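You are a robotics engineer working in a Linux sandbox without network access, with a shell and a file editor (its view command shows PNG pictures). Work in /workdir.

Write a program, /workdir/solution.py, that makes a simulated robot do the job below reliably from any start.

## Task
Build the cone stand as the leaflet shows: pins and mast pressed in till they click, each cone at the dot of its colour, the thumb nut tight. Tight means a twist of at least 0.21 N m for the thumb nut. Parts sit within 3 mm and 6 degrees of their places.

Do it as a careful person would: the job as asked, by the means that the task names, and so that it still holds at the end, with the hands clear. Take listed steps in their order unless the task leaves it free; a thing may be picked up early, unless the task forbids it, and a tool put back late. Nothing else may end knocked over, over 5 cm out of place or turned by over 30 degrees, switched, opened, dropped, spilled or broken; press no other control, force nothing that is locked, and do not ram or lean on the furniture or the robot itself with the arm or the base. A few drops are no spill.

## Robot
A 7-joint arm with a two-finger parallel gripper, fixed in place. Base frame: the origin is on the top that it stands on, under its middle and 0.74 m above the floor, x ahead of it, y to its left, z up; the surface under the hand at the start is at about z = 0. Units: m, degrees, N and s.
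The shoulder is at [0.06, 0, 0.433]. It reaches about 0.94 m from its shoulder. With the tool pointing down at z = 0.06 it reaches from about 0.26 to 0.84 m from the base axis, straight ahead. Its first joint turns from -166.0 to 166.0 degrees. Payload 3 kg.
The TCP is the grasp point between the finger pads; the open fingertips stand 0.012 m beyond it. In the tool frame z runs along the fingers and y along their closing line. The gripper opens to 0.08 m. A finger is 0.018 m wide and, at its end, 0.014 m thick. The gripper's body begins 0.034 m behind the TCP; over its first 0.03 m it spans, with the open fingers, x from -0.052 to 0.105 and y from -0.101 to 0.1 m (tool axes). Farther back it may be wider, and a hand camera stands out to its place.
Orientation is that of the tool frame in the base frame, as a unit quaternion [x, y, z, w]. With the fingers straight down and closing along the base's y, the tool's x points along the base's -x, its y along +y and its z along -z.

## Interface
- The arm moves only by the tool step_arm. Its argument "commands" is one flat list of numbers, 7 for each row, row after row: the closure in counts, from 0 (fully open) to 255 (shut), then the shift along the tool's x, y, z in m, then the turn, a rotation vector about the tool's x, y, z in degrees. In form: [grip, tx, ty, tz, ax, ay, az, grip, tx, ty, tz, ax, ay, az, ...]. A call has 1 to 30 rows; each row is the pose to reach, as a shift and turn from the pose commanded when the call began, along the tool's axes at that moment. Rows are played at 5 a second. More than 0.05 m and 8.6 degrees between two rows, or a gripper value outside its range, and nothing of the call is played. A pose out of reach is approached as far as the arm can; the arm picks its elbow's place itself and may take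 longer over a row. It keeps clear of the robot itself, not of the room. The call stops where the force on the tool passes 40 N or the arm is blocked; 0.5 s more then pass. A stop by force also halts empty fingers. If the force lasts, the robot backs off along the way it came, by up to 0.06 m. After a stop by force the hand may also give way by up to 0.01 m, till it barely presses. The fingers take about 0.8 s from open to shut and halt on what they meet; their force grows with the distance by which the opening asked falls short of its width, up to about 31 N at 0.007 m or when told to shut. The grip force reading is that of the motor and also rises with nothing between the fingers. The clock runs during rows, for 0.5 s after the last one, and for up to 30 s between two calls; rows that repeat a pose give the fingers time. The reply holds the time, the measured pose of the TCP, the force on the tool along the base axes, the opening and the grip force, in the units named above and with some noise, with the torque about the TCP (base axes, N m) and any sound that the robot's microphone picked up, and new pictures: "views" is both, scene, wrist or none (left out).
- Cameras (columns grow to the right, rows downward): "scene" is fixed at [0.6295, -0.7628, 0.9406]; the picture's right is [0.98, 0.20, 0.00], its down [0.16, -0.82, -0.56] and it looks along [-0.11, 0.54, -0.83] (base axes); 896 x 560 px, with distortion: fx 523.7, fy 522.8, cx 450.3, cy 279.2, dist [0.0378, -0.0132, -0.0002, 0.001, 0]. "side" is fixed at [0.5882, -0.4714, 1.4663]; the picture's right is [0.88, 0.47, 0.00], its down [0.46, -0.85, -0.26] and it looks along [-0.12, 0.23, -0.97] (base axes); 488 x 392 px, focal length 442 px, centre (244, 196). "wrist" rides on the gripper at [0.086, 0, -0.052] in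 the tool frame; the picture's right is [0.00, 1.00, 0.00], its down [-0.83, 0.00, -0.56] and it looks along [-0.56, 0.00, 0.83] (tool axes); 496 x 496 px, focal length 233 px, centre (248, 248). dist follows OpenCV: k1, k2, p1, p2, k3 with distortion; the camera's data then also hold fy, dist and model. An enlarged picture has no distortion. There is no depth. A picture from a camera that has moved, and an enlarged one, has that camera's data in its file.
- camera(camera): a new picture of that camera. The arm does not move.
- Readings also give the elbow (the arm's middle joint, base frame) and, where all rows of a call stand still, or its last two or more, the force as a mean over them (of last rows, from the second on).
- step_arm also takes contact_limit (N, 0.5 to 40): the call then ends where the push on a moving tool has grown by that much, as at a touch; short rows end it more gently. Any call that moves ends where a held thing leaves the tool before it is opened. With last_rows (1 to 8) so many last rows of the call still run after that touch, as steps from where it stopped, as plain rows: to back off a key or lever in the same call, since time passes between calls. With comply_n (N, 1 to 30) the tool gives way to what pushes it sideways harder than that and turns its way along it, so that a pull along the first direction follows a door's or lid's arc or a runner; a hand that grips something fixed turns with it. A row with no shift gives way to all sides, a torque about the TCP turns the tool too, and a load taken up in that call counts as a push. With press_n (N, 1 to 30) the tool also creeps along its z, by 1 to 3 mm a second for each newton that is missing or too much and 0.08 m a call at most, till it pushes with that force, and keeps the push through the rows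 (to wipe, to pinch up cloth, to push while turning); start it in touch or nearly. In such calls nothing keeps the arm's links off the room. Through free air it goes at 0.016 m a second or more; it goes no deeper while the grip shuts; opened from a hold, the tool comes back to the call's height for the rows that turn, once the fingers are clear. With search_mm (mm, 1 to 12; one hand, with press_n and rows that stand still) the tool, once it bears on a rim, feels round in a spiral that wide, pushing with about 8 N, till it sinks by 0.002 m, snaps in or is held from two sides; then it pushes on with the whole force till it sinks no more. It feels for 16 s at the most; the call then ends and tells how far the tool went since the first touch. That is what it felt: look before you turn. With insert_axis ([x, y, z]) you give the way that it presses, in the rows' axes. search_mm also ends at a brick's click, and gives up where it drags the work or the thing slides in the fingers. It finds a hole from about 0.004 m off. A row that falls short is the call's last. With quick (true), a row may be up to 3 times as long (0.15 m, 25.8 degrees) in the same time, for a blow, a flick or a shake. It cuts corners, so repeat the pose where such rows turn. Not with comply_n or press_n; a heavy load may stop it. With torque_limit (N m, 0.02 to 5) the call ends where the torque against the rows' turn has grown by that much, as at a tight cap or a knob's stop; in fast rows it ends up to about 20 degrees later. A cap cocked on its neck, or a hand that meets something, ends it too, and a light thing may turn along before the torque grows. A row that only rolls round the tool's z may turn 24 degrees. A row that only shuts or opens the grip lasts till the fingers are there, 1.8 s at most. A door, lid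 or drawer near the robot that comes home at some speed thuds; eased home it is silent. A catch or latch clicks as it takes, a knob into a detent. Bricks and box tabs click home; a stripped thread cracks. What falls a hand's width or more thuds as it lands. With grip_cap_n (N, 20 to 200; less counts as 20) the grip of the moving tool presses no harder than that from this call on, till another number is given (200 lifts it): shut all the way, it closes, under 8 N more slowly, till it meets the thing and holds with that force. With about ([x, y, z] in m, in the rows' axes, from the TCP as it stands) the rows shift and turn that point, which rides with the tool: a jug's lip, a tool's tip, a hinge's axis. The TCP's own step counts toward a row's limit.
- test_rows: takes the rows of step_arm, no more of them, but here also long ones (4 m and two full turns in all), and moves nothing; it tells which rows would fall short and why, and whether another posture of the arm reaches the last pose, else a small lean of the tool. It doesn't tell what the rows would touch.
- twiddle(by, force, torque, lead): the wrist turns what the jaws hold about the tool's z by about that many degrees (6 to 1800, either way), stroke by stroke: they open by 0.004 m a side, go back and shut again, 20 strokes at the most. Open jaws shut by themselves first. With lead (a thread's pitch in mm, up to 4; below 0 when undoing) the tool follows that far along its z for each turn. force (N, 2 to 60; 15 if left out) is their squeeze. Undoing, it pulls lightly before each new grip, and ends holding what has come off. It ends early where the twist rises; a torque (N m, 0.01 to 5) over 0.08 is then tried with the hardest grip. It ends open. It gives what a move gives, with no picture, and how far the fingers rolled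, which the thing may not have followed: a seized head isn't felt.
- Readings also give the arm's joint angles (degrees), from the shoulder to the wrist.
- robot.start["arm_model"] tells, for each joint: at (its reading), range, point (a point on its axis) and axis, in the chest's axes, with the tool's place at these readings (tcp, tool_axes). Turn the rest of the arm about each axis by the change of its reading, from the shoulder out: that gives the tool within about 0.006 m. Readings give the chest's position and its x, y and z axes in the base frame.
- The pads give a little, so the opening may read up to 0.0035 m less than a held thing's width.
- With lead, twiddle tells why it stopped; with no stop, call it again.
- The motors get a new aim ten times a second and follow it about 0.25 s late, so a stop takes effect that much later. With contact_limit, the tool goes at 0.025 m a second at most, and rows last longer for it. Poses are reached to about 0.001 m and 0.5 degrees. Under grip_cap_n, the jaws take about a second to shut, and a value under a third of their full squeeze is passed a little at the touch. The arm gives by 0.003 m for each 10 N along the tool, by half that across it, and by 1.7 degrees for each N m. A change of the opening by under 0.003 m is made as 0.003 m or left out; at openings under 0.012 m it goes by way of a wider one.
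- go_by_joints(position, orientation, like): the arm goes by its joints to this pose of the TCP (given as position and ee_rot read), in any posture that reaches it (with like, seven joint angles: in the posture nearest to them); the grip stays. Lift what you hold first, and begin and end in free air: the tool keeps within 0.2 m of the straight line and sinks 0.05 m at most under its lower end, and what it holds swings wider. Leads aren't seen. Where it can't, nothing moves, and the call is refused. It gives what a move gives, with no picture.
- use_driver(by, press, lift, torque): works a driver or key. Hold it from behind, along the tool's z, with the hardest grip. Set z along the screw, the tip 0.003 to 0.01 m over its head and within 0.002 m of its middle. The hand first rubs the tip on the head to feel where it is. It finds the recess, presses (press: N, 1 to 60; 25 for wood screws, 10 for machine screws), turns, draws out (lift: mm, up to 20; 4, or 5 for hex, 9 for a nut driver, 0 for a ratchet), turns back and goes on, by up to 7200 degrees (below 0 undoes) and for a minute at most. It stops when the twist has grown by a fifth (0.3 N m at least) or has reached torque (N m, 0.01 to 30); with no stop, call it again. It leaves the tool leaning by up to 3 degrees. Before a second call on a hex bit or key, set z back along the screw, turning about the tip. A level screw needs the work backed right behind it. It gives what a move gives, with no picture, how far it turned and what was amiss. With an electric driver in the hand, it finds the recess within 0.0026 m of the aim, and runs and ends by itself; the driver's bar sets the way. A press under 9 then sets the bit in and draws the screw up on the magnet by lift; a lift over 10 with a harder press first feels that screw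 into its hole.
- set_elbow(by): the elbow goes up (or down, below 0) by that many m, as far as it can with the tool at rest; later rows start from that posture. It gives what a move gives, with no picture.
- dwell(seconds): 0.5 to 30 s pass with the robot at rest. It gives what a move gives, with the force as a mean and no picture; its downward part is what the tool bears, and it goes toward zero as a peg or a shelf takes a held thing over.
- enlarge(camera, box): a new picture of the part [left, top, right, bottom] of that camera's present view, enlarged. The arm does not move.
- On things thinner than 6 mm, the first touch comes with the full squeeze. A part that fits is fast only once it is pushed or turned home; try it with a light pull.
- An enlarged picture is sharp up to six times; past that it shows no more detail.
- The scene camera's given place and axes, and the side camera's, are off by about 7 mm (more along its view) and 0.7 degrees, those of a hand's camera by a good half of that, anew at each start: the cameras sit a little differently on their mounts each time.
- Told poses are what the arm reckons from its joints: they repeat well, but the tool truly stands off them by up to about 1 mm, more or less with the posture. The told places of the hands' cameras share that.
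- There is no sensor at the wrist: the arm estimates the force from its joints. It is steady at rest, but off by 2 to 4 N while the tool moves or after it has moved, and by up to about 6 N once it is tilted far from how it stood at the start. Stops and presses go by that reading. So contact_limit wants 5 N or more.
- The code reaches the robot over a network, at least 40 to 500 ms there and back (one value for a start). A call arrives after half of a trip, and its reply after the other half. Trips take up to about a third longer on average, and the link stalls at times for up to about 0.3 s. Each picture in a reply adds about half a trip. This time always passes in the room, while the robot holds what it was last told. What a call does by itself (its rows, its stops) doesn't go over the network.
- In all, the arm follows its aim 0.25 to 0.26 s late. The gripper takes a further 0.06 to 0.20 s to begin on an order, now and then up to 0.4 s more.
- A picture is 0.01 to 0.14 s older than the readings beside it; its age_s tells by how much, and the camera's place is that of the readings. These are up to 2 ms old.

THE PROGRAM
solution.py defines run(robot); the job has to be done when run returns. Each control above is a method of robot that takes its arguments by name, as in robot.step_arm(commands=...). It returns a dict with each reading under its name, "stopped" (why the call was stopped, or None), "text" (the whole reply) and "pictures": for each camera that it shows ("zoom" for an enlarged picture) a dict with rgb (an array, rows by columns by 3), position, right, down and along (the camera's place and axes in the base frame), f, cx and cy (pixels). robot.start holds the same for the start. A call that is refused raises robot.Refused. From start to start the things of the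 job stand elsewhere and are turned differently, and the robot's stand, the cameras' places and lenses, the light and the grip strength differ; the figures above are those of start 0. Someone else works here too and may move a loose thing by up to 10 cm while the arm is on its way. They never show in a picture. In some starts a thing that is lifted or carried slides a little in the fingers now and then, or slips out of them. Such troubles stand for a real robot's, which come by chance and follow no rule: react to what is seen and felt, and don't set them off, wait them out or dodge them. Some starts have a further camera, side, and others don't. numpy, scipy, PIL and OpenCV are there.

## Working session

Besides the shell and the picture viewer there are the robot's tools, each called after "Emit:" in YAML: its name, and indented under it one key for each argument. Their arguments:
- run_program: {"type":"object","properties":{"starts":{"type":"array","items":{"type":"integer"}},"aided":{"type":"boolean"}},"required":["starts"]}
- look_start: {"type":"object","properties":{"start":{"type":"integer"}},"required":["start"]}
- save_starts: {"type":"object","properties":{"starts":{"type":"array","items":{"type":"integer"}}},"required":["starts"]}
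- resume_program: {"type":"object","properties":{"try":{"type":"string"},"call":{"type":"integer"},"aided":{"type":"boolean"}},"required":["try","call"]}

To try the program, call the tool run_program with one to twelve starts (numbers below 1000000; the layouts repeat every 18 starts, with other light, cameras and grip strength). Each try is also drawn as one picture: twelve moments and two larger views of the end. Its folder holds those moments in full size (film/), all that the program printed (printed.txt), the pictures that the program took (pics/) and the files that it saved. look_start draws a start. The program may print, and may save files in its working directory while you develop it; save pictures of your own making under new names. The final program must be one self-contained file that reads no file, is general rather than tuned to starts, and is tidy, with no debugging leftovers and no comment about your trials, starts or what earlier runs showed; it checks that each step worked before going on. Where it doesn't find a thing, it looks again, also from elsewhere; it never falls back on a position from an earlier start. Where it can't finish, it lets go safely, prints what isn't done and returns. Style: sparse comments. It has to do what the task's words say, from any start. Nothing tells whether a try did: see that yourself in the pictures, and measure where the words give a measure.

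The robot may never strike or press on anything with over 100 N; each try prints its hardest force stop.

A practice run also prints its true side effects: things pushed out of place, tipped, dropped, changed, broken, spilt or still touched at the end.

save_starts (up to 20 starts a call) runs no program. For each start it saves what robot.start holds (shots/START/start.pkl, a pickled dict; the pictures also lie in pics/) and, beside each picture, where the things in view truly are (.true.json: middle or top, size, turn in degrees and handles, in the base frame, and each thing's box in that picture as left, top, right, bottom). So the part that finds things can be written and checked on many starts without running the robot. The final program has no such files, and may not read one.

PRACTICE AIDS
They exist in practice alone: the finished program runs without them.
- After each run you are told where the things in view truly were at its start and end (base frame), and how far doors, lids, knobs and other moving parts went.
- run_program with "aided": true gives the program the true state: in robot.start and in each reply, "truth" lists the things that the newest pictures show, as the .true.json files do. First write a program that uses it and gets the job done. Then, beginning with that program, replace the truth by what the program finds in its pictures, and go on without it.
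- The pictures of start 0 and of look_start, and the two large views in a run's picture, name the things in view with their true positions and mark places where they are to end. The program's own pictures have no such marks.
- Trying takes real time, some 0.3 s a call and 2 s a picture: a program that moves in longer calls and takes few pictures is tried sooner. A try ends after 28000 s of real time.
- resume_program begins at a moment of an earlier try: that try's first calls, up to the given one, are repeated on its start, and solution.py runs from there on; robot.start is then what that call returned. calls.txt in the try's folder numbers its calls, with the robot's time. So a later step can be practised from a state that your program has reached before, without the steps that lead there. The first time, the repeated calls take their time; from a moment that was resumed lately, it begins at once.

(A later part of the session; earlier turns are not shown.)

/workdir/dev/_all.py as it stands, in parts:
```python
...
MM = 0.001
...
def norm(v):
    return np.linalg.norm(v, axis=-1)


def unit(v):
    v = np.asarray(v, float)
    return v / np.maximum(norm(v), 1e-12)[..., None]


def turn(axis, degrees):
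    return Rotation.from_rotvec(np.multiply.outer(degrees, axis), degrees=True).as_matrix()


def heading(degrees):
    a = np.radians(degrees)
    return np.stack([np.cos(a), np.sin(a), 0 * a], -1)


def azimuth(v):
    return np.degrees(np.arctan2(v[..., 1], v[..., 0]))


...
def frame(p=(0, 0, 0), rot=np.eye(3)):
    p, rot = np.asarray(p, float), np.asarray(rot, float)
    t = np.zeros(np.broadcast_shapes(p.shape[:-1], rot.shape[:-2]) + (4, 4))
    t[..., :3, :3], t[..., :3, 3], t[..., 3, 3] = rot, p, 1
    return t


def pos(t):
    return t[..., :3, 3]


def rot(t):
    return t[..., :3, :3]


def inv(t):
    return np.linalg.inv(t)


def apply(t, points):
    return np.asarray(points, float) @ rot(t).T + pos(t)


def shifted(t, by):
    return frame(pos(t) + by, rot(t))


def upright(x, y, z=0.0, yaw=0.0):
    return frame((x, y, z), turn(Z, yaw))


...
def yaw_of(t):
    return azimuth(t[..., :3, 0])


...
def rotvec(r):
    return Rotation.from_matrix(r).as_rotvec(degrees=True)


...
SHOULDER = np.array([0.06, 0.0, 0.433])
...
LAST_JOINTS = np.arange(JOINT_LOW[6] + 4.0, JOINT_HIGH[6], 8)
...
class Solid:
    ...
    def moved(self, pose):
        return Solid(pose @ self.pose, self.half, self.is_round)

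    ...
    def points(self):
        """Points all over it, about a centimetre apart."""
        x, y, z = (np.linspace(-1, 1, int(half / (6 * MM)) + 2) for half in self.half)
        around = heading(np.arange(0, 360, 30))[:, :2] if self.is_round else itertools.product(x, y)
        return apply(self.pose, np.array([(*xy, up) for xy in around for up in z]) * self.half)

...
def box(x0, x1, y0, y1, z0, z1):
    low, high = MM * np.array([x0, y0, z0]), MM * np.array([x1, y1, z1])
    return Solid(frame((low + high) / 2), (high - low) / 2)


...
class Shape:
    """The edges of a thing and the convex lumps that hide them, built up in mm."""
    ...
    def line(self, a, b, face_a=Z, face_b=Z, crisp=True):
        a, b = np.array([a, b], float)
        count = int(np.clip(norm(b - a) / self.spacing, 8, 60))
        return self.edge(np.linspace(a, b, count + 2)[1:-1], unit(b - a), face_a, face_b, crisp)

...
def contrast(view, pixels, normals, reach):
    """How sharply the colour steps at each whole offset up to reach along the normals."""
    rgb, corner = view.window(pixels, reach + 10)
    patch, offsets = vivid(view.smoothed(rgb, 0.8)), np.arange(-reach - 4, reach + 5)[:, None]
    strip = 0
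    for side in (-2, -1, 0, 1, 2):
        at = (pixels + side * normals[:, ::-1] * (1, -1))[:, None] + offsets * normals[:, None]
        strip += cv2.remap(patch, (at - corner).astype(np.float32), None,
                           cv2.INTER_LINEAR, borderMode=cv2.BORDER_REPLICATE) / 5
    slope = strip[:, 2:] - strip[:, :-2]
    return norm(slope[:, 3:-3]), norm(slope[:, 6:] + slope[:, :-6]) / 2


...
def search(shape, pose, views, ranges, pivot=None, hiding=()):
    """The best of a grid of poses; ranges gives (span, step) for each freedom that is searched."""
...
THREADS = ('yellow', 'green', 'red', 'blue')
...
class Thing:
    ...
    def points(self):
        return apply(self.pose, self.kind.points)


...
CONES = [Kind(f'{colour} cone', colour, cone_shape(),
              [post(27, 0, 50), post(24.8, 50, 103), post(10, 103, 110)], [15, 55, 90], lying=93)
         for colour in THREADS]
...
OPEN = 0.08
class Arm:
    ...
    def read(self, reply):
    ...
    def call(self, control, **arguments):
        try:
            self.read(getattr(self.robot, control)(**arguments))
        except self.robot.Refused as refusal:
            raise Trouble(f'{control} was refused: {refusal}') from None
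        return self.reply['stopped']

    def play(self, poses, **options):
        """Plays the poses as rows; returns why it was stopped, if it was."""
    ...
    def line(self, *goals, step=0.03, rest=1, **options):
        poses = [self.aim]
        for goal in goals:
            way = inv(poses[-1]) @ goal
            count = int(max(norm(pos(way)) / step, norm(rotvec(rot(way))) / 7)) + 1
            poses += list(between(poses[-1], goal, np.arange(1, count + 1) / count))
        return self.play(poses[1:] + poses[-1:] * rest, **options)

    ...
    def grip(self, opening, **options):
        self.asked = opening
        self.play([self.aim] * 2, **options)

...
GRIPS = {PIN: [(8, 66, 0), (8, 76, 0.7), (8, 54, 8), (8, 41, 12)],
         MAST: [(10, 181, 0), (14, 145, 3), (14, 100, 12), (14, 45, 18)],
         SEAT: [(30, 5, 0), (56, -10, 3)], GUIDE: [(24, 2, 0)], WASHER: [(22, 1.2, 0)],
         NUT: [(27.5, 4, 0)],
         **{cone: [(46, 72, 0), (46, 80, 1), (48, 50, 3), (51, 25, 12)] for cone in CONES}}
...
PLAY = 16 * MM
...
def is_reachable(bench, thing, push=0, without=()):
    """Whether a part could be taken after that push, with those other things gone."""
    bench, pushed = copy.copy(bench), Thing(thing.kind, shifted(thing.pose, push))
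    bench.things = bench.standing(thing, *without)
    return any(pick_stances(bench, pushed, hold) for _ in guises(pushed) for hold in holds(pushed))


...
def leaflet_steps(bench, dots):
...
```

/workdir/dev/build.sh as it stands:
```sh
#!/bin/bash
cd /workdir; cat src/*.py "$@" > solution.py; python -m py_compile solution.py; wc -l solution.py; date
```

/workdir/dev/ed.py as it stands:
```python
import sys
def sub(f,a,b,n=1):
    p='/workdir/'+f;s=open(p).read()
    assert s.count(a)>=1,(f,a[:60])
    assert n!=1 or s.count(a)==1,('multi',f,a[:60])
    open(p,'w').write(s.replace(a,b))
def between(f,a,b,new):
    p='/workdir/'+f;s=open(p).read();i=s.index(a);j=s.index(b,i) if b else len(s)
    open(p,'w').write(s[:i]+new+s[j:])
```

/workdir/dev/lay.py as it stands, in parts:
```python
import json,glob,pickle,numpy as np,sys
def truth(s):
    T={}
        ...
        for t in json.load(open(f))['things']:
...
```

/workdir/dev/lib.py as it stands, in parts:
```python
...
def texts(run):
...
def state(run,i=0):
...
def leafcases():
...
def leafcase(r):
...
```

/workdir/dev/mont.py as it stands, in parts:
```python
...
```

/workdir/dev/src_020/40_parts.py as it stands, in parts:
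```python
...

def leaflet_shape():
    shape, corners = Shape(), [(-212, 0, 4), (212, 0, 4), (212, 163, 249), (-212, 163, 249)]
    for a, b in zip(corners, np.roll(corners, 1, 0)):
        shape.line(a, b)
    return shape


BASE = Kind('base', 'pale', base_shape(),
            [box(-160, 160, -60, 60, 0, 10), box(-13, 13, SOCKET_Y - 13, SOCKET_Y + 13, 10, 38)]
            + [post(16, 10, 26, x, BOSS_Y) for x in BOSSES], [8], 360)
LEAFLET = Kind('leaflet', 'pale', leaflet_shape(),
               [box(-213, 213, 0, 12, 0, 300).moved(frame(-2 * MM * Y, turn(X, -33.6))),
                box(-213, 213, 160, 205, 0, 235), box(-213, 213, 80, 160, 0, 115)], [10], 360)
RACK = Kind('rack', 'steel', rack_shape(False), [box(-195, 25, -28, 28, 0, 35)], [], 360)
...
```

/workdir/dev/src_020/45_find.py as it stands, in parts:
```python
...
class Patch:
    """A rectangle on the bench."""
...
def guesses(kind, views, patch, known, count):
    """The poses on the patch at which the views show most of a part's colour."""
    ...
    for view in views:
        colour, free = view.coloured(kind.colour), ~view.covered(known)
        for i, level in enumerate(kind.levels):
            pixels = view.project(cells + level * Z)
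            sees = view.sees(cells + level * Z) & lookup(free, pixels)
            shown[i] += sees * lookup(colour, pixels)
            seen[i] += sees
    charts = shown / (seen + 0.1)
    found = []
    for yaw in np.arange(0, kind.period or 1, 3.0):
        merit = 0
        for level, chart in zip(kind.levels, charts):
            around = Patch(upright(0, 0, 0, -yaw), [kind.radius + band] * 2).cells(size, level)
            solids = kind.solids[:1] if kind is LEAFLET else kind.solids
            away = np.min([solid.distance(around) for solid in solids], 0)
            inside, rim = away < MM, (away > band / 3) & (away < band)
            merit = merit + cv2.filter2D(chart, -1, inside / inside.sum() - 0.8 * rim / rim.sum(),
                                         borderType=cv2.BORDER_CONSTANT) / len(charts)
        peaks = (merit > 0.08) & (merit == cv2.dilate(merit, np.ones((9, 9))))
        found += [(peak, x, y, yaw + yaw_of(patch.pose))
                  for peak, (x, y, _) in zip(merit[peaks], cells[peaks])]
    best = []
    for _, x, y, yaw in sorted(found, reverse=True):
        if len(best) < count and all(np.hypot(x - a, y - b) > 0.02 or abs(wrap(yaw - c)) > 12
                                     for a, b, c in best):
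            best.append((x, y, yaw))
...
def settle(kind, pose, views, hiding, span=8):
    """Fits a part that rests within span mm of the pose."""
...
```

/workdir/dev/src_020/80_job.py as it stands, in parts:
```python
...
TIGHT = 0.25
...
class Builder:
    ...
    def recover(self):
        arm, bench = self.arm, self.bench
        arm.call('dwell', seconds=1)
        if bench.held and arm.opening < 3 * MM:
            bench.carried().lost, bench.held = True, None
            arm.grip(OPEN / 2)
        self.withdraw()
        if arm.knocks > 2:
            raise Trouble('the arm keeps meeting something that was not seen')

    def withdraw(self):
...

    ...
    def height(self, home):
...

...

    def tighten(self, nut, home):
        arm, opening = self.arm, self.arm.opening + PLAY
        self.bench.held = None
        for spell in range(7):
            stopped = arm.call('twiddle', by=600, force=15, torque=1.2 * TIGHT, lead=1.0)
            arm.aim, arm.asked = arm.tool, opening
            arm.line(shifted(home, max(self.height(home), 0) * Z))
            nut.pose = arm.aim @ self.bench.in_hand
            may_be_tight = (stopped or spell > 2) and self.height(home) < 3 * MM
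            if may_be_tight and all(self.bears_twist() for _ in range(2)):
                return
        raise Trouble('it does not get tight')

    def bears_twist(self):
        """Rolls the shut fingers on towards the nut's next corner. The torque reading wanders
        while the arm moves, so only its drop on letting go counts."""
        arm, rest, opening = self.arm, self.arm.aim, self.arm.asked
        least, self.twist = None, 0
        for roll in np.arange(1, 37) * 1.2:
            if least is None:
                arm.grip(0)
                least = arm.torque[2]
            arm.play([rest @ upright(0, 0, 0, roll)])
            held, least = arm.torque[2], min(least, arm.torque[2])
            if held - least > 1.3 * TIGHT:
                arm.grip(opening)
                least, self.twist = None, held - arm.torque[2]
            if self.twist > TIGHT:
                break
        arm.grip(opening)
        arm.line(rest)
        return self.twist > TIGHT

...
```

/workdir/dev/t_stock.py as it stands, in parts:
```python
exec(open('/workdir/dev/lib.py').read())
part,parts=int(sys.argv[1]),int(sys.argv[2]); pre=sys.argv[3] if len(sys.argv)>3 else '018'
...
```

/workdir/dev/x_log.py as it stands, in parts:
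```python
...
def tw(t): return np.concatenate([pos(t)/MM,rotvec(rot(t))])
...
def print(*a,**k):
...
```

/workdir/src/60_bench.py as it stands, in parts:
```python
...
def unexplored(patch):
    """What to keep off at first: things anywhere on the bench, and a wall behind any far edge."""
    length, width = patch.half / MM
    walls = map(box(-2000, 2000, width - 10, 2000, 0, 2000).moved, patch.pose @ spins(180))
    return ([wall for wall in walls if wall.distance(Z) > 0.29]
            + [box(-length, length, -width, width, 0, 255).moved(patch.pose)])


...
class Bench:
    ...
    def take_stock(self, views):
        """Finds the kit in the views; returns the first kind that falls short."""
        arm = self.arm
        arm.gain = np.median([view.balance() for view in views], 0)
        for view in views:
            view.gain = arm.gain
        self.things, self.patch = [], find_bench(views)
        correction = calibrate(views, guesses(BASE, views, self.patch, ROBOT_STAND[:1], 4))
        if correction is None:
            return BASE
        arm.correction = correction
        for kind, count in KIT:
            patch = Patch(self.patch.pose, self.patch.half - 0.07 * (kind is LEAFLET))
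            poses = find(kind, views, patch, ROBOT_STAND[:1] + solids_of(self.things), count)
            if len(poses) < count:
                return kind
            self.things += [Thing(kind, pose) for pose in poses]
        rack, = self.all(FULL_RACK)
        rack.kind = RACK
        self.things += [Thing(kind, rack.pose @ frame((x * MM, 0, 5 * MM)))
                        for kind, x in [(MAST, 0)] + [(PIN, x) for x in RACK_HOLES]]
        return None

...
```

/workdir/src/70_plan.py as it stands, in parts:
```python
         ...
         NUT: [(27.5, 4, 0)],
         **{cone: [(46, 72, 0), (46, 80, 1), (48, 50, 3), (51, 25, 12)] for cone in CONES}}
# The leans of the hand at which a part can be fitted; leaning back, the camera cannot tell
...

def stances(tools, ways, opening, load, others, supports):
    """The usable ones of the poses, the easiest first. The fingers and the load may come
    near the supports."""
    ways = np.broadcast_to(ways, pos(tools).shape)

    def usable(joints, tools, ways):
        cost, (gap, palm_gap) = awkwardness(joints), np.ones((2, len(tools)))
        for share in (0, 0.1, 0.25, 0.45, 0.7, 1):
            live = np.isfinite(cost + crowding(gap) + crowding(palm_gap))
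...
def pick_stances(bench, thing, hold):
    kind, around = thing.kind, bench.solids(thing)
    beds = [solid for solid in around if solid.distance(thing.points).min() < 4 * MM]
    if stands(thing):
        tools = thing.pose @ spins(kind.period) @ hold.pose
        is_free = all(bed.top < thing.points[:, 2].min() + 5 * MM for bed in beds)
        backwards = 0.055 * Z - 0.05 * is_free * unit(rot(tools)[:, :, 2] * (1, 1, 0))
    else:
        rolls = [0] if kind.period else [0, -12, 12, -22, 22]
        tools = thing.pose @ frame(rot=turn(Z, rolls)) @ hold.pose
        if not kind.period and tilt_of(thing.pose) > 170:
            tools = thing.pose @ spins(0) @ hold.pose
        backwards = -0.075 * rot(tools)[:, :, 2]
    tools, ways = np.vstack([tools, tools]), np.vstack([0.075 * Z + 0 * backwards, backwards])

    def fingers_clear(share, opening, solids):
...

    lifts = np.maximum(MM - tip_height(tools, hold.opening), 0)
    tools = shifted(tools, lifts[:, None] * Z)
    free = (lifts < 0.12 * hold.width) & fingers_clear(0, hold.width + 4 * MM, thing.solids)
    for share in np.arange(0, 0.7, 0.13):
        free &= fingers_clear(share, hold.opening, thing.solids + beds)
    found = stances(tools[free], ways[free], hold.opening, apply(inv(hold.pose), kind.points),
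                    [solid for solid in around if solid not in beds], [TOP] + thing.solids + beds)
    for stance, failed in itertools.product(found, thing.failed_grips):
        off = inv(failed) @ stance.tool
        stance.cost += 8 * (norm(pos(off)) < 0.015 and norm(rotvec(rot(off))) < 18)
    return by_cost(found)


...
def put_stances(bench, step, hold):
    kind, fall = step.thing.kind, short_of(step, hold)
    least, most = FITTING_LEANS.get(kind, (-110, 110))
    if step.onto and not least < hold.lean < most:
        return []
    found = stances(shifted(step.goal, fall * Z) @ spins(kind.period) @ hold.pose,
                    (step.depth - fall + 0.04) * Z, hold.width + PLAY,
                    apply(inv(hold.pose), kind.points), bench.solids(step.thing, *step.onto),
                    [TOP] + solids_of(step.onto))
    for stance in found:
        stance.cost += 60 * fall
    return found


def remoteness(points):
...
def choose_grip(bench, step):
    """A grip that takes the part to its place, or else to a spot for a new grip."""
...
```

```bash
cd /workdir && cat > /tmp/e.py <<'E'
import sys; sys.path.insert(0,'/workdir/dev')
from ed import *
between('src/40_parts.py','def leaflet_shape','BASE = Kind','''def leaflet_shape():
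    shape = Shape()
    corners = [(-210.5, 0, 4.5), (210.5, 0, 4.5), (210.5, 148.5, 261.7), (-210.5, 148.5, 261.7)]
    for a, b in zip(corners, np.roll(corners, 1, 0)):
        shape.line(a, b)
    return shape


''')
sub('src/40_parts.py','''[box(-213, 213, 0, 12, 0, 300).moved(frame(-2 * MM * Y, turn(X, -33.6))),
                box(-213, 213, 160, 205, 0, 235), box(-213, 213, 80, 160, 0, 115)]''','''[box(-212, 212, 0, 12, 0, 304).moved(frame(-3 * MM * Y, turn(X, -30))),
                box(-212, 212, 145, 205, 0, 240), box(-212, 212, 75, 145, 0, 120)]''')
sub('src/60_bench.py','width, 0, 255)','width, 0, 265)')
sub('src/45_find.py','cv2.BORDER_CONSTANT','cv2.BORDER_REPLICATE')
sub('src/60_bench.py','0.07 * (kind is LEAFLET)','0.04 * (kind is LEAFLET)')
E
python /tmp/e.py
(python dev/t_stock.py 0 2 > /tmp/s0.txt 2>&1 & python dev/t_stock.py 1 2 > /tmp/s1.txt 2>&1; wait); cat /tmp/s0.txt /tmp/s1.txt
```

```text
018 326 4 None leaf 0.93/0.71#0 seat 0.85/0.23#3 rack 0.78/0.54#0 wash 0.71/0.35#0 thum 0.80/0.15#0 cones 0.81
018 367 4 None leaf 0.94/0.50#1 seat 0.87/0.21#3 rack 0.79/0.55#0 wash 0.77/0.24#0 thum 0.93/0.00#0 cones 0.91
018 407 4 None leaf 0.92/0.44#0 seat 0.76/0.24#3 rack 0.71/0.53#0 wash 0.72/0.26#0 thum 0.85/0.00#0 cones 0.86
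019 540 4 None leaf 0.93/0.54#0 seat 0.86/0.19#3 rack 0.76/0.52#0 wash 0.72/0.16#0 thum 0.89/0.00#0 cones 0.90
019 582 4 None leaf 0.98/0.72#0 seat 0.75/0.22#3 rack 0.82/0.58#0 wash 0.73/0.27#0 thum 0.86/0.00#0 cones 0.91
019 622 4 None leaf 0.81/0.30#0 seat 0.85/0.23#3 rack 0.75/0.50#0 wash 0.70/0.27#0 thum 0.69/0.00#0 cones 0.65
019 665 4 None leaf 0.75/0.52#1 seat 0.53/0.19#3 rack 0.77/0.60#0 wash 0.53/0.25#0 thum 0.63/0.00#0 cones 0.62
020 721 4 None leaf 0.86/0.79#1 seat 0.78/0.10#3 rack 0.74/0.50#0 wash 0.67/0.27#0 thum 0.84/0.00#0 cones 0.74
020 761 4 None leaf 0.93/0.49#1 seat 0.84/0.22#3 rack 0.79/0.59#0 wash 0.75/0.35#0 thum 0.90/0.00#0 cones 0.85
020 800 4 None leaf 0.89/0.29#0 seat 0.82/0.20#3 rack 0.75/0.56#0 wash 0.79/0.20#0 thum 0.88/0.00#0 cones 0.82
020 840 4 rack with the pins and the mast leaf 0.81/0.39#1 seat 0.77/0.25#3 rack 0.00/0.22#-1 cones 0.92
020 878 4 None leaf 0.87/0.72#1 seat 0.77/0.22#3 rack 0.72/0.52#0 wash 0.68/0.29#0 thum 0.72/0.00#0 cones 0.65
018 347 4 None leaf 0.92/0.53#0 seat 0.79/0.26#3 rack 0.74/0.53#0 wash 0.72/0.26#0 thum 0.88/0.13#0 cones 0.85
018 386 4 None leaf 0.99/0.53#0 seat 0.84/0.14#3 rack 0.72/0.49#0 wash 0.73/0.25#0 thum 0.86/0.00#0 cones 0.84
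018 429 4 None leaf 0.93/0.46#1 seat 0.85/0.25#3 rack 0.70/0.51#0 wash 0.70/0.27#0 thum 0.91/0.00#0 cones 0.88
019 562 4 None leaf 0.97/0.67#0 seat 0.79/0.26#3 rack 0.74/0.52#0 wash 0.62/0.00#0 thum 0.88/0.00#0 cones 0.80
019 603 4 None leaf 0.97/0.29#0 seat 0.82/0.20#3 rack 0.79/0.60#0 wash 0.74/0.00#0 thum 0.85/0.00#0 cones 0.80
019 646 4 None leaf 0.91/0.23#0 seat 0.84/0.19#3 rack 0.76/0.58#0 wash 0.78/0.26#0 thum 0.91/0.00#0 cones 0.89
019 669 4 None leaf 0.96/0.52#0 seat 0.82/0.19#3 rack 0.75/0.50#0 wash 0.73/0.27#0 thum 0.85/0.00#0 cones 0.75
020 740 4 None leaf 0.86/0.57#0 seat 0.85/0.20#3 rack 0.79/0.57#0 wash 0.75/0.00#0 thum 0.85/0.00#0 cones 0.84
020 781 4 None leaf 0.95/0.68#0 seat 0.86/0.24#3 rack 0.79/0.57#0 wash 0.74/0.24#0 thum 0.93/0.00#0 cones 0.90
020 821 4 None leaf 0.94/0.94#2 seat 0.83/0.19#3 rack 0.82/0.12#1 wash 0.77/0.26#0 thum 0.95/0.00#0 cones 0.86
020 859 4 None leaf 0.82/0.49#0 seat 0.82/0.17#3 rack 0.79/0.61#0 wash 0.68/0.28#0 thum 0.86/0.00#0 cones 0.86
020 897 4 None leaf 0.93/0.55#1 seat 0.87/0.24#3 rack 0.79/0.54#0 wash 0.74/0.25#0 thum 0.93/0.00#0 cones 0.91
```

```bash
cd /workdir && cat > /tmp/e.py <<'E'
import sys; sys.path.insert(0,'/workdir/dev')
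from ed import *
sub('src/45_find.py','''    found = []
    for yaw in np.arange(0, kind.period or 1, 3.0):''','''    found, solids, border = [], kind.solids, cv2.BORDER_CONSTANT
    if kind is LEAFLET:
        solids, border = solids[:1], cv2.BORDER_REPLICATE
    for yaw in np.arange(0, kind.period or 1, 3.0):''')
sub('src/45_find.py','''            solids = kind.solids[:1] if kind is LEAFLET else kind.solids
''','')
sub('src/45_find.py','borderType=cv2.BORDER_REPLICATE','borderType=border')
E
python /tmp/e.py; cat > /tmp/a.py <<'E'
exec(open('/workdir/dev/lib.py').read())
for r in list(leafcases())[int(sys.argv[1])::2]:
    V,patch,known,T=leafcase(r)
    G=guesses(LEAFLET,V,Patch(patch.pose,patch.half-.04),known,8)
    R=[settle(LEAFLET,search(LEAFLET.shape,g,V,{0: (60, 3), 1: (9, 3), 5: (3, 0.75)},hiding=known),V,known) for g in G]
    print(r[9:],[(i,*np.round(pos(inv(T)@g)[:2]*1000).astype(int).tolist(),round(s,2)) for i,(g,s) in enumerate(R) if s>.5])
E
(python /tmp/a.py 0 > /tmp/s0.txt & python /tmp/a.py 1 > /tmp/s1.txt; wait); cat /tmp/s0.txt /tmp/s1.txt
```

```text
326 [(0, -3, 0, 0.93), (2, -3, 0, 0.93), (5, -3, 0, 0.93), (6, 108, 0, 0.71)]
367 [(1, -2, 0, 0.94)]
407 [(1, -1, 0, 0.92), (4, -1, 0, 0.92)]
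540 [(0, -3, 0, 0.93), (3, 65, 0, 0.54)]
582 [(1, -2, 0, 0.98), (3, 109, 0, 0.7), (4, 136, 0, 0.54), (6, 211, 6, 0.72)]
622 [(0, -3, 0, 0.8), (4, -3, 0, 0.81), (7, -3, 0, 0.8)]
665 [(1, 0, 0, 0.75), (4, 112, 5, 0.51), (6, 214, 5, 0.52)]
721 [(1, -2, 0, 0.86), (5, -2, 0, 0.86), (6, 6, 0, 0.79)]
761 [(1, -1, 0, 0.93)]
800 [(1, -3, 0, 0.89), (4, -3, 0, 0.89)]
840 [(1, -2, 0, 0.81)]
878 [(1, -4, 0, 0.87), (5, -5, 1, 0.57), (7, 107, 0, 0.72)]
347 [(1, -1, 0, 0.92), (7, 269, 208, 0.53)]
386 [(0, -3, 0, 0.99), (3, -3, 0, 0.99), (7, -26, 0, 0.53)]
429 [(1, -5, 0, 0.93)]
562 [(0, -3, 0, 0.97), (5, 108, 0, 0.67), (7, -3, 0, 0.97)]
603 [(0, -4, 0, 0.97)]
646 [(0, -3, 0, 0.91), (2, -3, 0, 0.91)]
669 [(1, -3, 0, 0.96), (4, 32, 0, 0.52), (5, -30, 0, 0.5)]
740 [(1, -5, 0, 0.86), (3, 5, 6, 0.57), (4, -5, 0, 0.86)]
781 [(1, -1, 0, 0.95), (6, 110, 0, 0.68)]
821 [(1, -1, 0, 0.94), (3, 7, 0, 0.94)]
859 [(1, -2, 0, 0.82)]
897 [(1, -3, 0, 0.93), (3, -3, 0, 0.93), (6, -21, 0, 0.55)]
```

```bash
cd /workdir && cat > /tmp/a.py <<'E'
exec(open('/workdir/dev/lib.py').read())
for r in sorted(os.listdir('runs')):
    if r[:3]<'018': continue
    T=texts(r); tw=[n for n,d in T.items() if d['call']=='twiddle']
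    if not tw: continue
    J=lambda n:' '.join('%4d'%x for x in T[n]['joint angles'])
    first=max(n for n in T if n<tw[0] and 'joint angles' in T[n])
    end=min([n for n in T if n>tw[-1] and T[n]['call'] in('enlarge','go_by_joints')])
    Q=np.array([T[n]['joint angles'] for n in range(tw[0],end) if 'joint angles' in T[n]])
    print(r[9:].rjust(4),np.round(T[first]['position'][:2],2),J(first),'|',J(tw[-1]),'| q7',int(Q[:,6].min()),int(Q[:,6].max()),len(tw))
    if r.endswith('897'):
        for n in range(first,tw[-1]+6): print('     ',n,T[n]['call'],J(n),T[n].get('elbow'))
E
python /tmp/a.py
```

```text
 326 [0.45 0.49]   51   28    0  108    0   44   13 |   47   29    4  107   -3   44  -15 | q7 -15 69 4
 347 [ 0.57 -0.13]  -13   14    0  132    0   34   -7 |   -3   15   -9  132    4   33  -17 | q7 -17 48 4
 386 [0.54 0.36]   36   23    0  116    0   40 -119 |   68   28  -31  116   22   40  -36 | q7 -126 118 4
 429 [0.47 0.36]   39   16    2  129    0   34  -42 |   50   17   -8  129    5   33  -32 | q7 -45 22 4
 540 [ 0.53 -0.15]  -19    9    1  139    0   31  -25 |  -11   10   -5  139    1   30  -22 | q7 -26 33 4
 562 [0.49 0.28]   31   11    1  135    0   32 -107 |   90   22  -55  134   32   36  -34 | q7 -121 119 4
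 582 [ 0.64 -0.03]   -2   21   -1  120    0   37    6 |    5   22   -9  121    5   36  -17 | q7 -17 58 4
 603 [ 0.5 -0.2]  -26    7    1  141    0   30  -39 |  -15    8   -8  141    2   29  -26 | q7 -66 18 5
 622 [0.48 0.45]   45   26    1  112    0   41   16 |   47   27    0  112    0   40   -1 | q7 -1 70 4
 646 [0.53 0.31]   32   18    1  124   -1   36  -47 |   33   19    0  124    0   35  -20 | q7 -47 11 4
 665 [0.53 0.37]   37   23    0  116    0   39   79 |   43   24   -4  116    3   38   51 | q7 -37 85 4
 669 [ 0.28 -0.49]  -62   15   -2  130    1   34   88 |  -43   17  -21  130   11   33  -40 | q7 -40 81 4
 721 [0.5  0.37]   38   20    1  121    0   37  -39 |   50   21  -10  121    6   36  -20 | q7 -42 15 4
 740 [0.45 0.49]   49   27    2  109   -1   42 -113 |   81   32  -31  109   24   44  -45 | q7 -122 118 4
 761 [ 0.57 -0.13]  -16   13    2  132   -1   33  -74 |    2   15  -15  132    7   33   -8 | q7 -77 -8 4
 781 [ 0.6 -0.1]  -11   16    0  128    0   36  -86 |   13   18  -23  128   12   35   84 | q7 -87 84 5
 800 [0.54 0.36]   36   23    1  116    0   40  -96 |   48   24  -11  116    8   39   69 | q7 -91 69 4
 859 [ 0.32 -0.4 ]  -53    7   -3  142    2   30   82 |  -22   10  -34  141   14   30   37 | q7 -43 81 4
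 878 [0.54 0.32]   34   20    0  121    0   37   25 |   49   21  -15  121    9   38   57 | q7 21 78 4
 897 [0.47 0.36]   38   16    3  128   -1   35 -169 |   56   19  -14  125    8   35   81 | q7 -48 119 8
      531 step_arm   38   16    3  128   -1   35 -169 [0.188  0.108  0.7141]
      532 twiddle   61   17  -19  128   10   35   62 [0.165  0.135  0.7109]
      533 step_arm  117   82  -88  122   84   84  118 [-0.012   0.3161  0.471 ]
      534 twiddle   83   21  -40  128   24   36   28 [0.134 0.168 0.703]
      535 step_arm  117   90  -91  122   89   91  119 [-0.013   0.318   0.4341]
      536 twiddle   68   18  -26  128   13   34   36 [0.1571 0.1451 0.7091]
      537 step_arm  117   89  -90  122   88   89  118 [-0.013   0.3181  0.439 ]
      538 twiddle   60   17  -18  128    8   34   39 [0.167  0.1362 0.7098]
      539 step_arm  117   88  -90  121   88   89  118 [-0.0112  0.3189  0.4439]
      540 step_arm  117   88  -90  122   88   89  118 [-0.012   0.3181  0.4441]
      541 step_arm  117   91  -91  122   90   92  118 [-0.0109  0.3189  0.4278]
      542 step_arm  117   89  -90  122   89   90  118 [-0.0119  0.3191  0.437 ]
      543 step_arm  117   92  -91  122   91   92  118 [-0.0111  0.319   0.4249]
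      544 step_arm  117   89  -90  122   89   90  118 [-0.0121  0.3189  0.4369]
      545 step_arm  117   92  -92  122   91   93  118 [-0.0109  0.3191  0.4222]
      546 step_arm  117   89  -90  122   89   89  118 [-0.0119  0.3189  0.4392]
      547 step_arm  117   92  -91  122   91   92  118 [-0.0112  0.319   0.4231]
      548 step_arm  117   89  -90  122   89   90  118 [-0.012   0.3189  0.437 ]
      549 step_arm  117   92  -91  122   91   92  118 [-0.0121  0.318   0.423 ]
      550 step_arm  117   89  -90  122   89   90  118 [-0.0122  0.318   0.4378]
      551 step_arm  117   92  -91  122   91   92  118 [-0.0119  0.3181  0.424 ]
      552 step_arm  117   89  -90  122   89   89  118 [-0.012   0.3179  0.4381]
      553 step_arm  117   92  -91  122   91   92  118 [-0.0119  0.318   0.423 ]
      554 step_arm  117   89  -90  122   89   90  118 [-0.0122  0.3181  0.4381]
      555 step_arm  117   92  -91  122   90   92  118 [-0.012   0.3179  0.425 ]
      556 step_arm  117   88  -90  122   89   89  118 [-0.0122  0.3179  0.44  ]
      557 step_arm  117   92  -91  122   90   92  118 [-0.0119  0.3179  0.4239]
      558 step_arm  117   88  -90  122   88   89  118 [-0.012   0.3181  0.4401]
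      559 step_arm  117   91  -91  122   90   92  118 [-0.0121  0.3179  0.4269]
      560 step_arm  117   88  -90  122   88   89  118 [-0.012   0.3181  0.4411]
      561 step_arm  117   91  -91  122   91   92  118 [-0.013   0.3181  0.425 ]
      562 step_arm  117   91  -91  122   90   92  118 [-0.0121  0.318   0.4262]
      563 step_arm  117   91  -91  122   90   92  118 [-0.0121  0.318   0.4262]
      564 step_arm  117   88  -90  122   88   89  118 [-0.0119  0.3181  0.4419]
      565 dwell  117   88  -90  122   88   89  118 [-0.0119  0.3181  0.4419]
      566 step_arm  117   88  -90  122   88   89  118 [-0.0119  0.3181  0.4419]
      567 go_by_joints  113   84  -95  119   82   91  115 [0.012  0.3208 0.471 ]
      568 dwell  113   84  -94  119   83   91  115 [0.0111 0.3211 0.471 ]
      569 go_by_joints   97   66 -112   99   62  106  111 [0.1008 0.2839 0.589 ]
      570 go_by_joints   67   37  -54  113   30   75   34 [0.211  0.1848 0.656 ]
      571 go_by_joints   43    8   -1  126    0   44  -45 [0.1562 0.0878 0.7331]
      572 step_arm   43    8   -1  126    0   44  -44 [0.1562 0.0878 0.7331]Traceback (most recent call last):
  File "/tmp/a.py", line 12, in <module>
    for n in range(first,tw[-1]+6): print('     ',n,T[n]['call'],J(n),T[n].get('elbow'))
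                                                                 ~^^^
  File "/tmp/a.py", line 6, in <lambda>
    J=lambda n:' '.join('%4d'%x for x in T[n]['joint angles'])
                                         ~~~~^^^^^^^^^^^^^^^^
KeyError: 'joint angles'
```

```bash
cd /workdir && cat > /tmp/e.py <<'E'
import sys; sys.path.insert(0,'/workdir/dev')
from ed import *
between('src/80_job.py','    def tighten(self, nut, home):','            may_be_tight =','''    def tighten(self, nut, home):
        arm, opening = self.arm, self.arm.opening + PLAY
        self.bench.held, stud = None, frame(pos(home @ self.bench.in_hand))
        for spell in range(7):
            stopped = arm.call('twiddle', by=600, force=15, torque=1.2 * TIGHT, lead=1.0)
            arm.aim, arm.asked = arm.tool, opening
            # Square to the nut again, with the last joint in the middle of its range.
            spin = yaw_of(arm.tool) - yaw_of(home) + arm.joints[6] - LAST_JOINTS.mean()
            rest = stud @ upright(0, 0, max(self.height(home), 0), spin) @ inv(stud) @ home
            nut.pose, self.way_out = rest @ self.bench.in_hand, shifted(rest, 0.05 * Z)
            arm.line(rest)
''')
sub('src/80_job.py','''            arm.play([rest @ upright(0, 0, 0, roll)])
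''','''            if arm.line(rest @ upright(0, 0, 0, roll), rest=0):
                break
''')
sub('src/80_job.py','''            arm.grip(OPEN / 2)
        self.withdraw()
        if arm.knocks''','''            arm.grip(OPEN / 2)
        if not (bench.held or arm.asked):
            arm.grip(arm.opening + PLAY)
        self.withdraw()
        if arm.knocks''')
E
python /tmp/e.py
cat > /tmp/a.py <<'E'
exec(open('/workdir/dev/lib.py').read())
r='020_start840'
print([os.path.basename(f) for f in sorted(glob.glob(f'/workdir/runs/{r}/fits/s*.pkl'))][-22:])
b=state(r,466)
for t in b.things: print(t.kind.name,np.round(pos(t.pose),3),np.round(rot(t.pose)[:,2],2),t.mounted,t.lost)
c=[t for t in b.things if t.kind.name=='red cone'][0]
print(apply(inv(b.patch.pose),c.points.mean(0)),b.patch.half, norm((c.points.mean(0)-SHOULDER)[:2]), azimuth(c.points.mean(0)-SHOULDER), azimuth(rot(c.pose)[:,2]))
E
python /tmp/a.py; grep -n -E "PRINT|TAKE|FOUND" runs/020_start840/log.txt | tail -32 | head -12 | cut -c1-220; ls runs/020_start840 runs/020_start840/film; cat dev/t_map.py
```

```text
['s0262.pkl', 's0289.pkl', 's0316.pkl', 's0342.pkl', 's0369.pkl', 's0397.pkl', 's0423.pkl', 's0436.pkl', 's0466.pkl', 's0470.pkl', 's0471.pkl', 's0501.pkl', 's0505.pkl', 's0509.pkl', 's0513.pkl', 's0514.pkl', 's0544.pkl', 's0548.pkl', 's0552.pkl', 's0556.pkl', 's0557.pkl', 's0587.pkl']
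base [ 0.353 -0.29   0.   ] [0. 0. 1.] False False
yellow cone [ 0.268 -0.209  0.03 ] [0. 0. 1.] True False
green cone [ 0.318 -0.269  0.03 ] [0. 0. 1.] True False
red cone [ 0.68  -0.62   0.026] [ 0.16 -0.99 -0.04] False False
blue cone [ 0.468 -0.494  0.   ] [0. 0. 1.] False False
leaflet [ 0.579 -0.344  0.   ] [0. 0. 1.] False False
thread guide [ 0.272 -0.36   0.   ] [0. 0. 1.] False False
seat [ 0.268 -0.209  0.026] [0. 0. 1.] True False
seat [ 0.318 -0.269  0.026] [0. 0. 1.] True False
seat [ 0.369 -0.328  0.026] [0. 0. 1.] True False
seat [ 0.42  -0.387  0.026] [0. 0. 1.] True False
rack [ 0.265 -0.037  0.   ] [0. 0. 1.] False False
washer [ 0.115 -0.457  0.   ] [0. 0. 1.] False False
thumb nut [ 0.228 -0.547  0.   ] [0. 0. 1.] False False
mast [ 0.265 -0.037  0.005] [0. 0. 1.] False False
pin [ 0.42  -0.387  0.01 ] [0. 0. 1.] True False
pin [ 0.369 -0.328  0.01 ] [0. 0. 1.] True False
pin [ 0.318 -0.269  0.01 ] [0. 0. 1.] True False
pin [ 0.268 -0.209  0.01 ] [0. 0. 1.] True False
[0.5295 0.0304 0.0238] [0.6304 0.3981] 0.9253130739307132 -47.14336921709079 -81.00281068068854
4: 115 TAKE pin [233.22 124.95   5.  ] lean 0 slant 0 cost 4.8
19: 153 TAKE pin [240.86  85.69   5.  ] lean 0 slant 0 cost 4.3
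36: 190 TAKE pin [248.51  46.43   5.  ] lean -8 slant 8 cost 5.0
55: 229 TAKE pin [256.16   7.17   5.  ] lean 32 slant 32 cost 4.6
72: 265 TAKE seat [ 179.79 -127.01    0.  ] lean 32 slant 32 cost 10.5
84: 292 TAKE seat [ 114.9  -253.04    0.  ] lean -8 slant 8 cost 1.4
96: 319 TAKE seat [ -57.65 -325.94    0.  ] lean 0 slant 0 cost 0.7
108: 345 TAKE seat [  34.33 -215.04    0.  ] lean 42 slant 42 cost 1.0
121: 372 TAKE yellow cone [ 471.18 -732.7     0.  ] lean 24 slant 24 cost 1.2
133: 400 TAKE green cone [ 222.59 -659.05    0.  ] lean 0 slant 0 cost 1.4
145: 426 TAKE red cone [ 668.32 -585.75    0.  ] lean 24 slant 24 cost 1.2
150: 434 PRINT red cone: lifting it was stopped: stopped in row 7: the held thing left the tool; the commanded pose is now the measured one
runs/020_start840:
calls.txt
film
film.png
fits
log.txt
pics
printed.txt
solution.py
texts.txt

runs/020_start840/film:
00_0s.png
01_19s.png
02_74s.png
03_131s.png
04_176s.png
05_227s.png
06_304s.png
07_379s.png
08_471s.png
09_582s.png
10_784s.png
11_938s.png
_m=__name__;__name__='x';exec(open('/workdir/dev/t_fall.py').read());__name__=_m
def topview(b,th,half=.25,n=320,c=None):
    im=np.full((n,n,3),255,np.uint8);c=th.points.mean(0) if c is None else c
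    def px(P): return np.stack([n/2-(P[:,1]-c[1])/half*n/2,n/2-(P[:,0]-c[0])/half*n/2],1).astype(np.int32)
    for S,col in [(b.fixed,(200,200,255)),(ROBOT_STAND,(200,255,200))]+[([s],(int(220-min(s.corners()[:,2].max(),.22)*900),)*3) for s in sorted(solids_of(t for t in b.things if t is not th),key=lambda s:s.corners()[:,2].max())]+[(th.solids,(255,0,0))]:
        for s in S: cv2.fillConvexPoly(im,cv2.convexHull(px(s.corners())),col)
    cv2.line(im,(n//2,n//2),tuple(map(int,px((c-.06*unit(c))[None])[0])),(0,160,0),1)
    return im
if __name__=='__main__':
    L=eval(sys.argv[1]);save('a',[topview(b,st.thing) for b,st,_,_ in map(setup,L)],8,240,labels=[str(s) for s in L])
```

```bash
cd /workdir && cat > /tmp/a.py <<'E'
exec(open('/workdir/dev/lib.py').read())
r='020_start840'
T=texts(r)
for n in (432,433,434): print(n,T[n]['call'],T[n]['position'])
b=state(r,466)
c=[t for t in b.things if t.kind.name=='red cone'][0]
if sys.argv[1]=='1': GRIPS[c.kind]=GRIPS[c.kind]+[(53,8,16)]
b.things=[c]; b.fixed=[]
for a in (0,35,60,90,120,145,180):
    for d in np.arange(.92,.7,-.01):
        R=turn(Z,-47+a)@turn(Y,93); c.pose=frame(SHOULDER*(1,1,0)+d*heading(-47)+.024*Z-R@c.kind.middle,R)
        if is_reachable(b,c): break
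    print(a,round(d,2),end=' | ')
print()
E
(python /tmp/a.py 0 > /tmp/s0.txt & python /tmp/a.py 1 > /tmp/s1.txt; wait); cat /tmp/s0.txt; tail -1 /tmp/s1.txt
cat > /tmp/b.py <<'E'
exec(open('/workdir/dev/lib.py').read())
seen=set()
for r in sorted(os.listdir('runs')):
    if r[:3]<'018' or r.endswith('821') or int(r[9:])%18 in seen: continue
    seen.add(int(r[9:])%18); b=state(r,0)
    print(int(r[9:])%18,[(t.kind.name[:4],round(float(norm((pos(t.pose)-SHOULDER)[:2])),2)) for t in b.things if t.kind in GRIPS and norm((pos(t.pose)-SHOULDER)[:2])>.72])
E
python /tmp/b.py
```

```text
432 step_arm [ 0.6686 -0.5857  0.0865]
433 step_arm [ 0.6686 -0.5858  0.0865]
434 step_arm [ 0.6685 -0.5857  0.1601]
0 0.82 | 35 0.83 | 60 0.83 | 90 0.81 | 120 0.84 | 145 0.87 | 180 0.88 | 
0 0.84 | 35 0.86 | 60 0.85 | 90 0.83 | 120 0.84 | 145 0.87 | 180 0.88 | 
2 [('red ', 0.81), ('blue', 0.81), ('thum', 0.74)]
5 [('yell', 0.77), ('gree', 0.77), ('red ', 0.87), ('blue', 0.74), ('wash', 0.83)]
7 [('yell', 0.76), ('gree', 0.78), ('red ', 0.86)]
8 [('yell', 0.87)]
11 [('yell', 0.75), ('red ', 0.84)]
15 [('yell', 0.78), ('gree', 0.76), ('red ', 0.88)]
0 [('yell', 0.79), ('red ', 0.86)]
4 [('yell', 0.79), ('red ', 0.83)]
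6 [('yell', 0.84), ('red ', 0.86), ('blue', 0.8), ('thum', 0.72)]
9 [('yell', 0.8), ('red ', 0.82)]
10 [('yell', 0.84), ('red ', 0.84), ('blue', 0.75)]
16 [('yell', 0.81), ('red ', 0.87), ('blue', 0.72)]
17 [('yell', 0.82), ('red ', 0.83), ('blue', 0.8)]
3 [('yell', 0.83), ('red ', 0.86), ('blue', 0.73), ('wash', 0.77)]
1 [('yell', 0.77), ('red ', 0.83), ('blue', 0.76)]
12 [('yell', 0.84), ('red ', 0.84)]
13 [('yell', 0.75), ('red ', 0.85), ('blue', 0.73)]
14 [('yell', 0.86), ('gree', 0.75), ('red ', 0.87), ('blue', 0.79)]
```

```bash
cd /workdir && cat > /tmp/e.py <<'E'
import sys; sys.path.insert(0,'/workdir/dev')
from ed import *
sub('src/70_plan.py','''         **{cone: [(46, 72, 0), (46, 80, 1), (48, 50, 3), (51, 25, 12)] for cone in CONES}}''',
'''         **dict.fromkeys(CONES, [(46, 72, 0), (46, 80, 1), (48, 50, 3), (51, 25, 12), (53, 8, 18)])}''')
sub('src/70_plan.py','''        backwards = 0.055 * Z - 0.05 * is_free * unit(rot(tools)[:, :, 2] * (1, 1, 0))
''','''        draw = is_free * np.clip(stretch(pos(thing.pose)), 0.05, 0.12)
        backwards = 0.06 * Z - draw * unit(rot(tools)[:, :, 2] * (1, 1, 0))
''')
sub('src/70_plan.py','''    for stance, failed in itertools.product(found, thing.failed_grips):
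        off = inv(failed) @ stance.tool
        stance.cost += 8 * (norm(pos(off)) < 0.015 and norm(rotvec(rot(off))) < 18)
''','''    for stance in found:
        stance.cost += 30 * stretch(pos(stance.tool) + stance.way)
        for off in (inv(failed) @ stance.tool for failed in thing.failed_grips):
            stance.cost += 8 * (norm(pos(off)) < 0.015 and norm(rotvec(rot(off))) < 18)
''')
sub('src/70_plan.py','''def stances(tools, ways''','''def stretch(point):
    """How far a point lies beyond the arm's easy reach."""
    return max(norm((point - SHOULDER)[:2]) - 0.72, 0)


def stances(tools, ways''')
E
python /tmp/e.py; cat dev/t_plan.py; cat > /tmp/b.py <<'E'
exec(open('/workdir/dev/lib.py').read())
seen=set()
for r in sorted(os.listdir('runs')):
    if r[:3]<'018' or r.endswith('821') or int(r[9:])%18 in seen: continue
    seen.add(int(r[9:])%18)
    if len(seen)%2!=int(sys.argv[1]): continue
    b=state(r,0); out=[]
    for st in leaflet_steps(b,THREADS):
        if stretch(pos(st.thing.pose))>.06:
            t=time.time(); ch=choose_grip(b,st)
            out.append((st.thing.kind.name[:4],'%.2f>%.2f'%(.72+stretch(pos(st.thing.pose)),.72+stretch(pos(ch[1].tool)+ch[1].way)),'lean %d c%.1f+%.1f %.0fs'%(ch[0].lean,ch[0].cost,ch[1].cost,time.time()-t)) if ch else 'NONE')
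        st.thing.pose=st.goal; st.thing.mounted=True
    print(int(r[9:])%18,out,flush=True)
E
(python /tmp/b.py 0 > /tmp/s0.txt & python /tmp/b.py 1 > /tmp/s1.txt; wait); cat /tmp/s0.txt /tmp/s1.txt
```

```text
exec(open('/workdir/dev/lib.py').read())
KINDS={k.name:k for k,_ in KIT}
class FakeArm: opening=.05;joints=np.array([0,-10,0,125,0,65,0.])
def make(pose,half,wall,T):
    b=Bench(FakeArm());b.patch=Patch(pose,half);b.fixed=[Solid(*wall)]
    b.things=[Thing(KINDS[n],p) for n,p in T];rack,=b.all(FULL_RACK);rack.kind=RACK
    b.things+=[Thing(k,rack.pose@frame((x*MM,0,5*MM))) for k,x in [(MAST,0)]+[(PIN,x) for x in RACK_HOLES]]
    b.arm.jump=lambda q:setattr(b.arm,'joints',q);b.arm.play=lambda *a:0;b.arm.aim=0
    return b
def layout(s): return make(*pickle.load(open(f'/workdir/dev/found_{s}.pkl','rb')))
def do(b,st):
    th=st.thing;out=''
    for _ in range(6):
        try: b.look_at(th.points.mean(0)*(1,1,0),.4)
        except Trouble as e: out+='LOOK!'
        ch=choose_grip(b,st)
        if not ch and (o:=blocker(b,th)):
            out+=f'aside-{o.kind.name[:4]}('+do(b,lay_bys(b,o)[0])+') ';continue
        if not ch:
            sw=next((s for s in itertools.islice(sweeps(b,th),8) if b.way(b.arm.joints,s[0].joints)),None)
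            if not sw: return out+f'NONE!{np.round(pos(th.pose),2)}'
            th.pose=shifted(th.pose,sw[1]*.85);out+='sweep ';k=th.kind
            if b.all(BASE)[0].solids[0].distance(th.points.mean(0)*(1,1,0))>0: th.pose=shifted(th.pose,-apply(th.pose,k.points if stands(th) else k.shape.edges[:,:3])[:,2].min()*Z)
            continue
        hold,pick=ch
        b.arm.joints=pick.joints;b.held=th;b.in_hand=inv(hold.pose);b.arm.opening=hold.width;th.pose=link_frames(pick.joints)[7]@b.in_hand
        tg=next((o for o in [st]+lay_bys(b,th) if put_stances(b,o,hold)),None)
        try: put=b.approach(put_stances(b,tg,hold) if tg else rest_stances(b,th,hold))
        except Trouble: b.held=None;return out+'NOWAY!'
        b.held=None;b.arm.opening+=PLAY
        if tg: th.pose=tg.goal
        else:
            p=put.tool@b.in_hand;t=tilt_of(p);out+=f'rest{t:.0f}/';k=th.kind
            to=0 if t<RIGHTS_ITSELF.get(k,0)+5 else 180 if t>150 and k in(NUT,GUIDE,WASHER) else k.lying
            A=turn(unit(np.cross(Z,p[:3,2])),to-t)@rot(p);p=frame(apply(p,k.middle)-A@k.middle,A)
            th.pose=shifted(p,-apply(p,k.shape.edges[:,:3] if to else k.points)[:,2].min()*Z)
        if tg is not st or pick.cost+put.cost>9: out+=f"{'' if tg is st else 'relay'}{hold.lean:.0f}:{pick.cost:.0f}+{put.cost:.0f} "
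        if tg is st: return out
    return out+'LOOP!'
def job(b):
    out='';B=Builder.__new__(Builder);B.bench=b;L=[];B.carry_out=lambda st:L.append('early '+st.thing.kind.name[:4]+do(b,st))
    for t in barred(b,leaflet_steps(b,THREADS)): B.bring_within_reach(t)
    out=' '.join(L)+' '
    for st in leaflet_steps(b,THREADS):
        r=do(b,st);st.thing.pose=st.goal
        if r: out+=f'{st.thing.kind.name[:4]}:{r} '
    return out
def one(s):
    t0=time.time();return f'{s:2d} '+job(layout(s))+f'{time.time()-t0:.0f}s'
if __name__=='__main__':
    from multiprocessing import Pool
    with Pool(2) as p:
        for o in p.imap(one,[int(a) for a in sys.argv[1:]] or range(18)): print(o,flush=True)
def why(b,q,th):
    c,r=arm_balls(q[None]);hc,hr=placed_balls(link_frames(q[None])[7],PALM_BALLS);o=[]
    for n,S in [(t.kind.name,t.solids) for t in b.things if t is not th]+[('stand',ROBOT_STAND),('trunk',ROBOT_TRUNK),('wall',b.fixed),('top',[TOP])]:
        d=np.min([s.distance(c[0]) for s in S],0)-r-8*MM
        o+=[(round(float(d.min()/MM)),f'arm{d.argmin()}',n)]*(n!='trunk')+[(round(float(gaps(hc,hr,S)[0]/MM)),'hand',n)]
    return sorted(o)[:3]
5 [('red ', '0.87>0.75', 'lean -42 c5.4+2.5 2s'), ('wash', '0.83>0.75', 'lean 42 c8.8+10.8 1s')]
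8 [('yell', '0.87>0.75', 'lean -31 c3.6+2.8 2s')]
15 [('red ', '0.88>0.76', 'lean -42 c5.4+3.3 2s')]
4 [('yell', '0.79>0.72', 'lean -8 c0.2+1.6 3s'), ('red ', '0.83>0.73', 'lean -15 c0.6+2.8 3s')]
9 [('yell', '0.80>0.72', 'lean -8 c0.2+1.5 3s'), ('red ', '0.82>0.73', 'lean -15 c0.6+2.2 3s')]
16 [('yell', '0.81>0.75', 'lean -8 c0.2+4.2 4s'), ('red ', '0.87>0.76', 'lean 31 c3.6+5.0 2s')]
3 [('yell', '0.83>0.72', 'lean -15 c0.6+1.9 2s'), ('red ', '0.86>0.74', 'lean 31 c2.6+2.9 2s')]
12 [('yell', '0.84>0.72', 'lean 24 c1.4+1.2 2s'), ('red ', '0.84>0.72', 'lean 24 c1.4+1.3 2s')]
14 [('yell', '0.86>0.74', 'lean 31 c2.6+2.9 2s'), ('red ', '0.87>0.75', 'lean -31 c3.6+4.5 2s'), ('blue', '0.79>0.72', 'lean -8 c0.2+1.6 3s')]
2 [('red ', '0.81>0.74', 'lean -8 c0.2+2.4 3s'), ('blue', '0.81>0.73', 'lean -8 c0.2+2.1 3s')]
7 [('gree', '0.78>0.73', 'lean -8 c0.2+1.9 3s'), ('red ', '0.86>0.74', 'lean 31 c2.6+2.5 2s')]
11 [('red ', '0.84>0.73', 'lean -24 c1.4+1.7 2s')]
0 [('yell', '0.79>0.73', 'lean -8 c0.2+1.6 3s'), ('red ', '0.86>0.75', 'lean 31 c2.6+3.0 2s')]
6 [('yell', '0.84>0.72', 'lean -15 c0.6+2.3 2s'), ('red ', '0.86>0.74', 'lean 31 c3.6+2.5 2s'), ('blue', '0.80>0.72', 'lean -8 c0.2+1.5 2s')]
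10 [('yell', '0.84>0.74', 'lean -24 c1.4+2.3 2s'), ('red ', '0.84>0.76', 'lean -24 c2.4+3.7 3s')]
17 [('yell', '0.82>0.73', 'lean -15 c0.6+1.9 3s'), ('red ', '0.83>0.72', 'lean 15 c0.6+1.3 2s'), ('blue', '0.80>0.72', 'lean -8 c0.2+1.4 2s')]
1 [('red ', '0.83>0.73', 'lean -15 c1.6+3.1 3s')]
13 [('red ', '0.85>0.74', 'lean -24 c1.4+3.1 2s')]
```

```bash
cd /workdir; timeout 570 python dev/t_plan.py 2>&1 | cut -c1-200
```

```text
 0  57s
 1  49s
 2  52s
 3  77s
 4  59s
 5 early blue early gree early wash 73s
 6  56s
 7  60s
 8  61s
 9  65s
10  57s
11  62s
12  seat:32:10+6  70s
13  62s
14  59s
15  63s
16  59s
```

```bash
cd /workdir && dev/build.sh dev/x_log.py && python -c "import ast;ast.parse(open('solution.py').read())"; df -h /workdir | tail -1; python dev/t_plan.py 17
```

```text
2374 solution.py
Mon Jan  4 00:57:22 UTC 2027
/dev/vda        252G  9.2G   72G  12% /
17  59s
```

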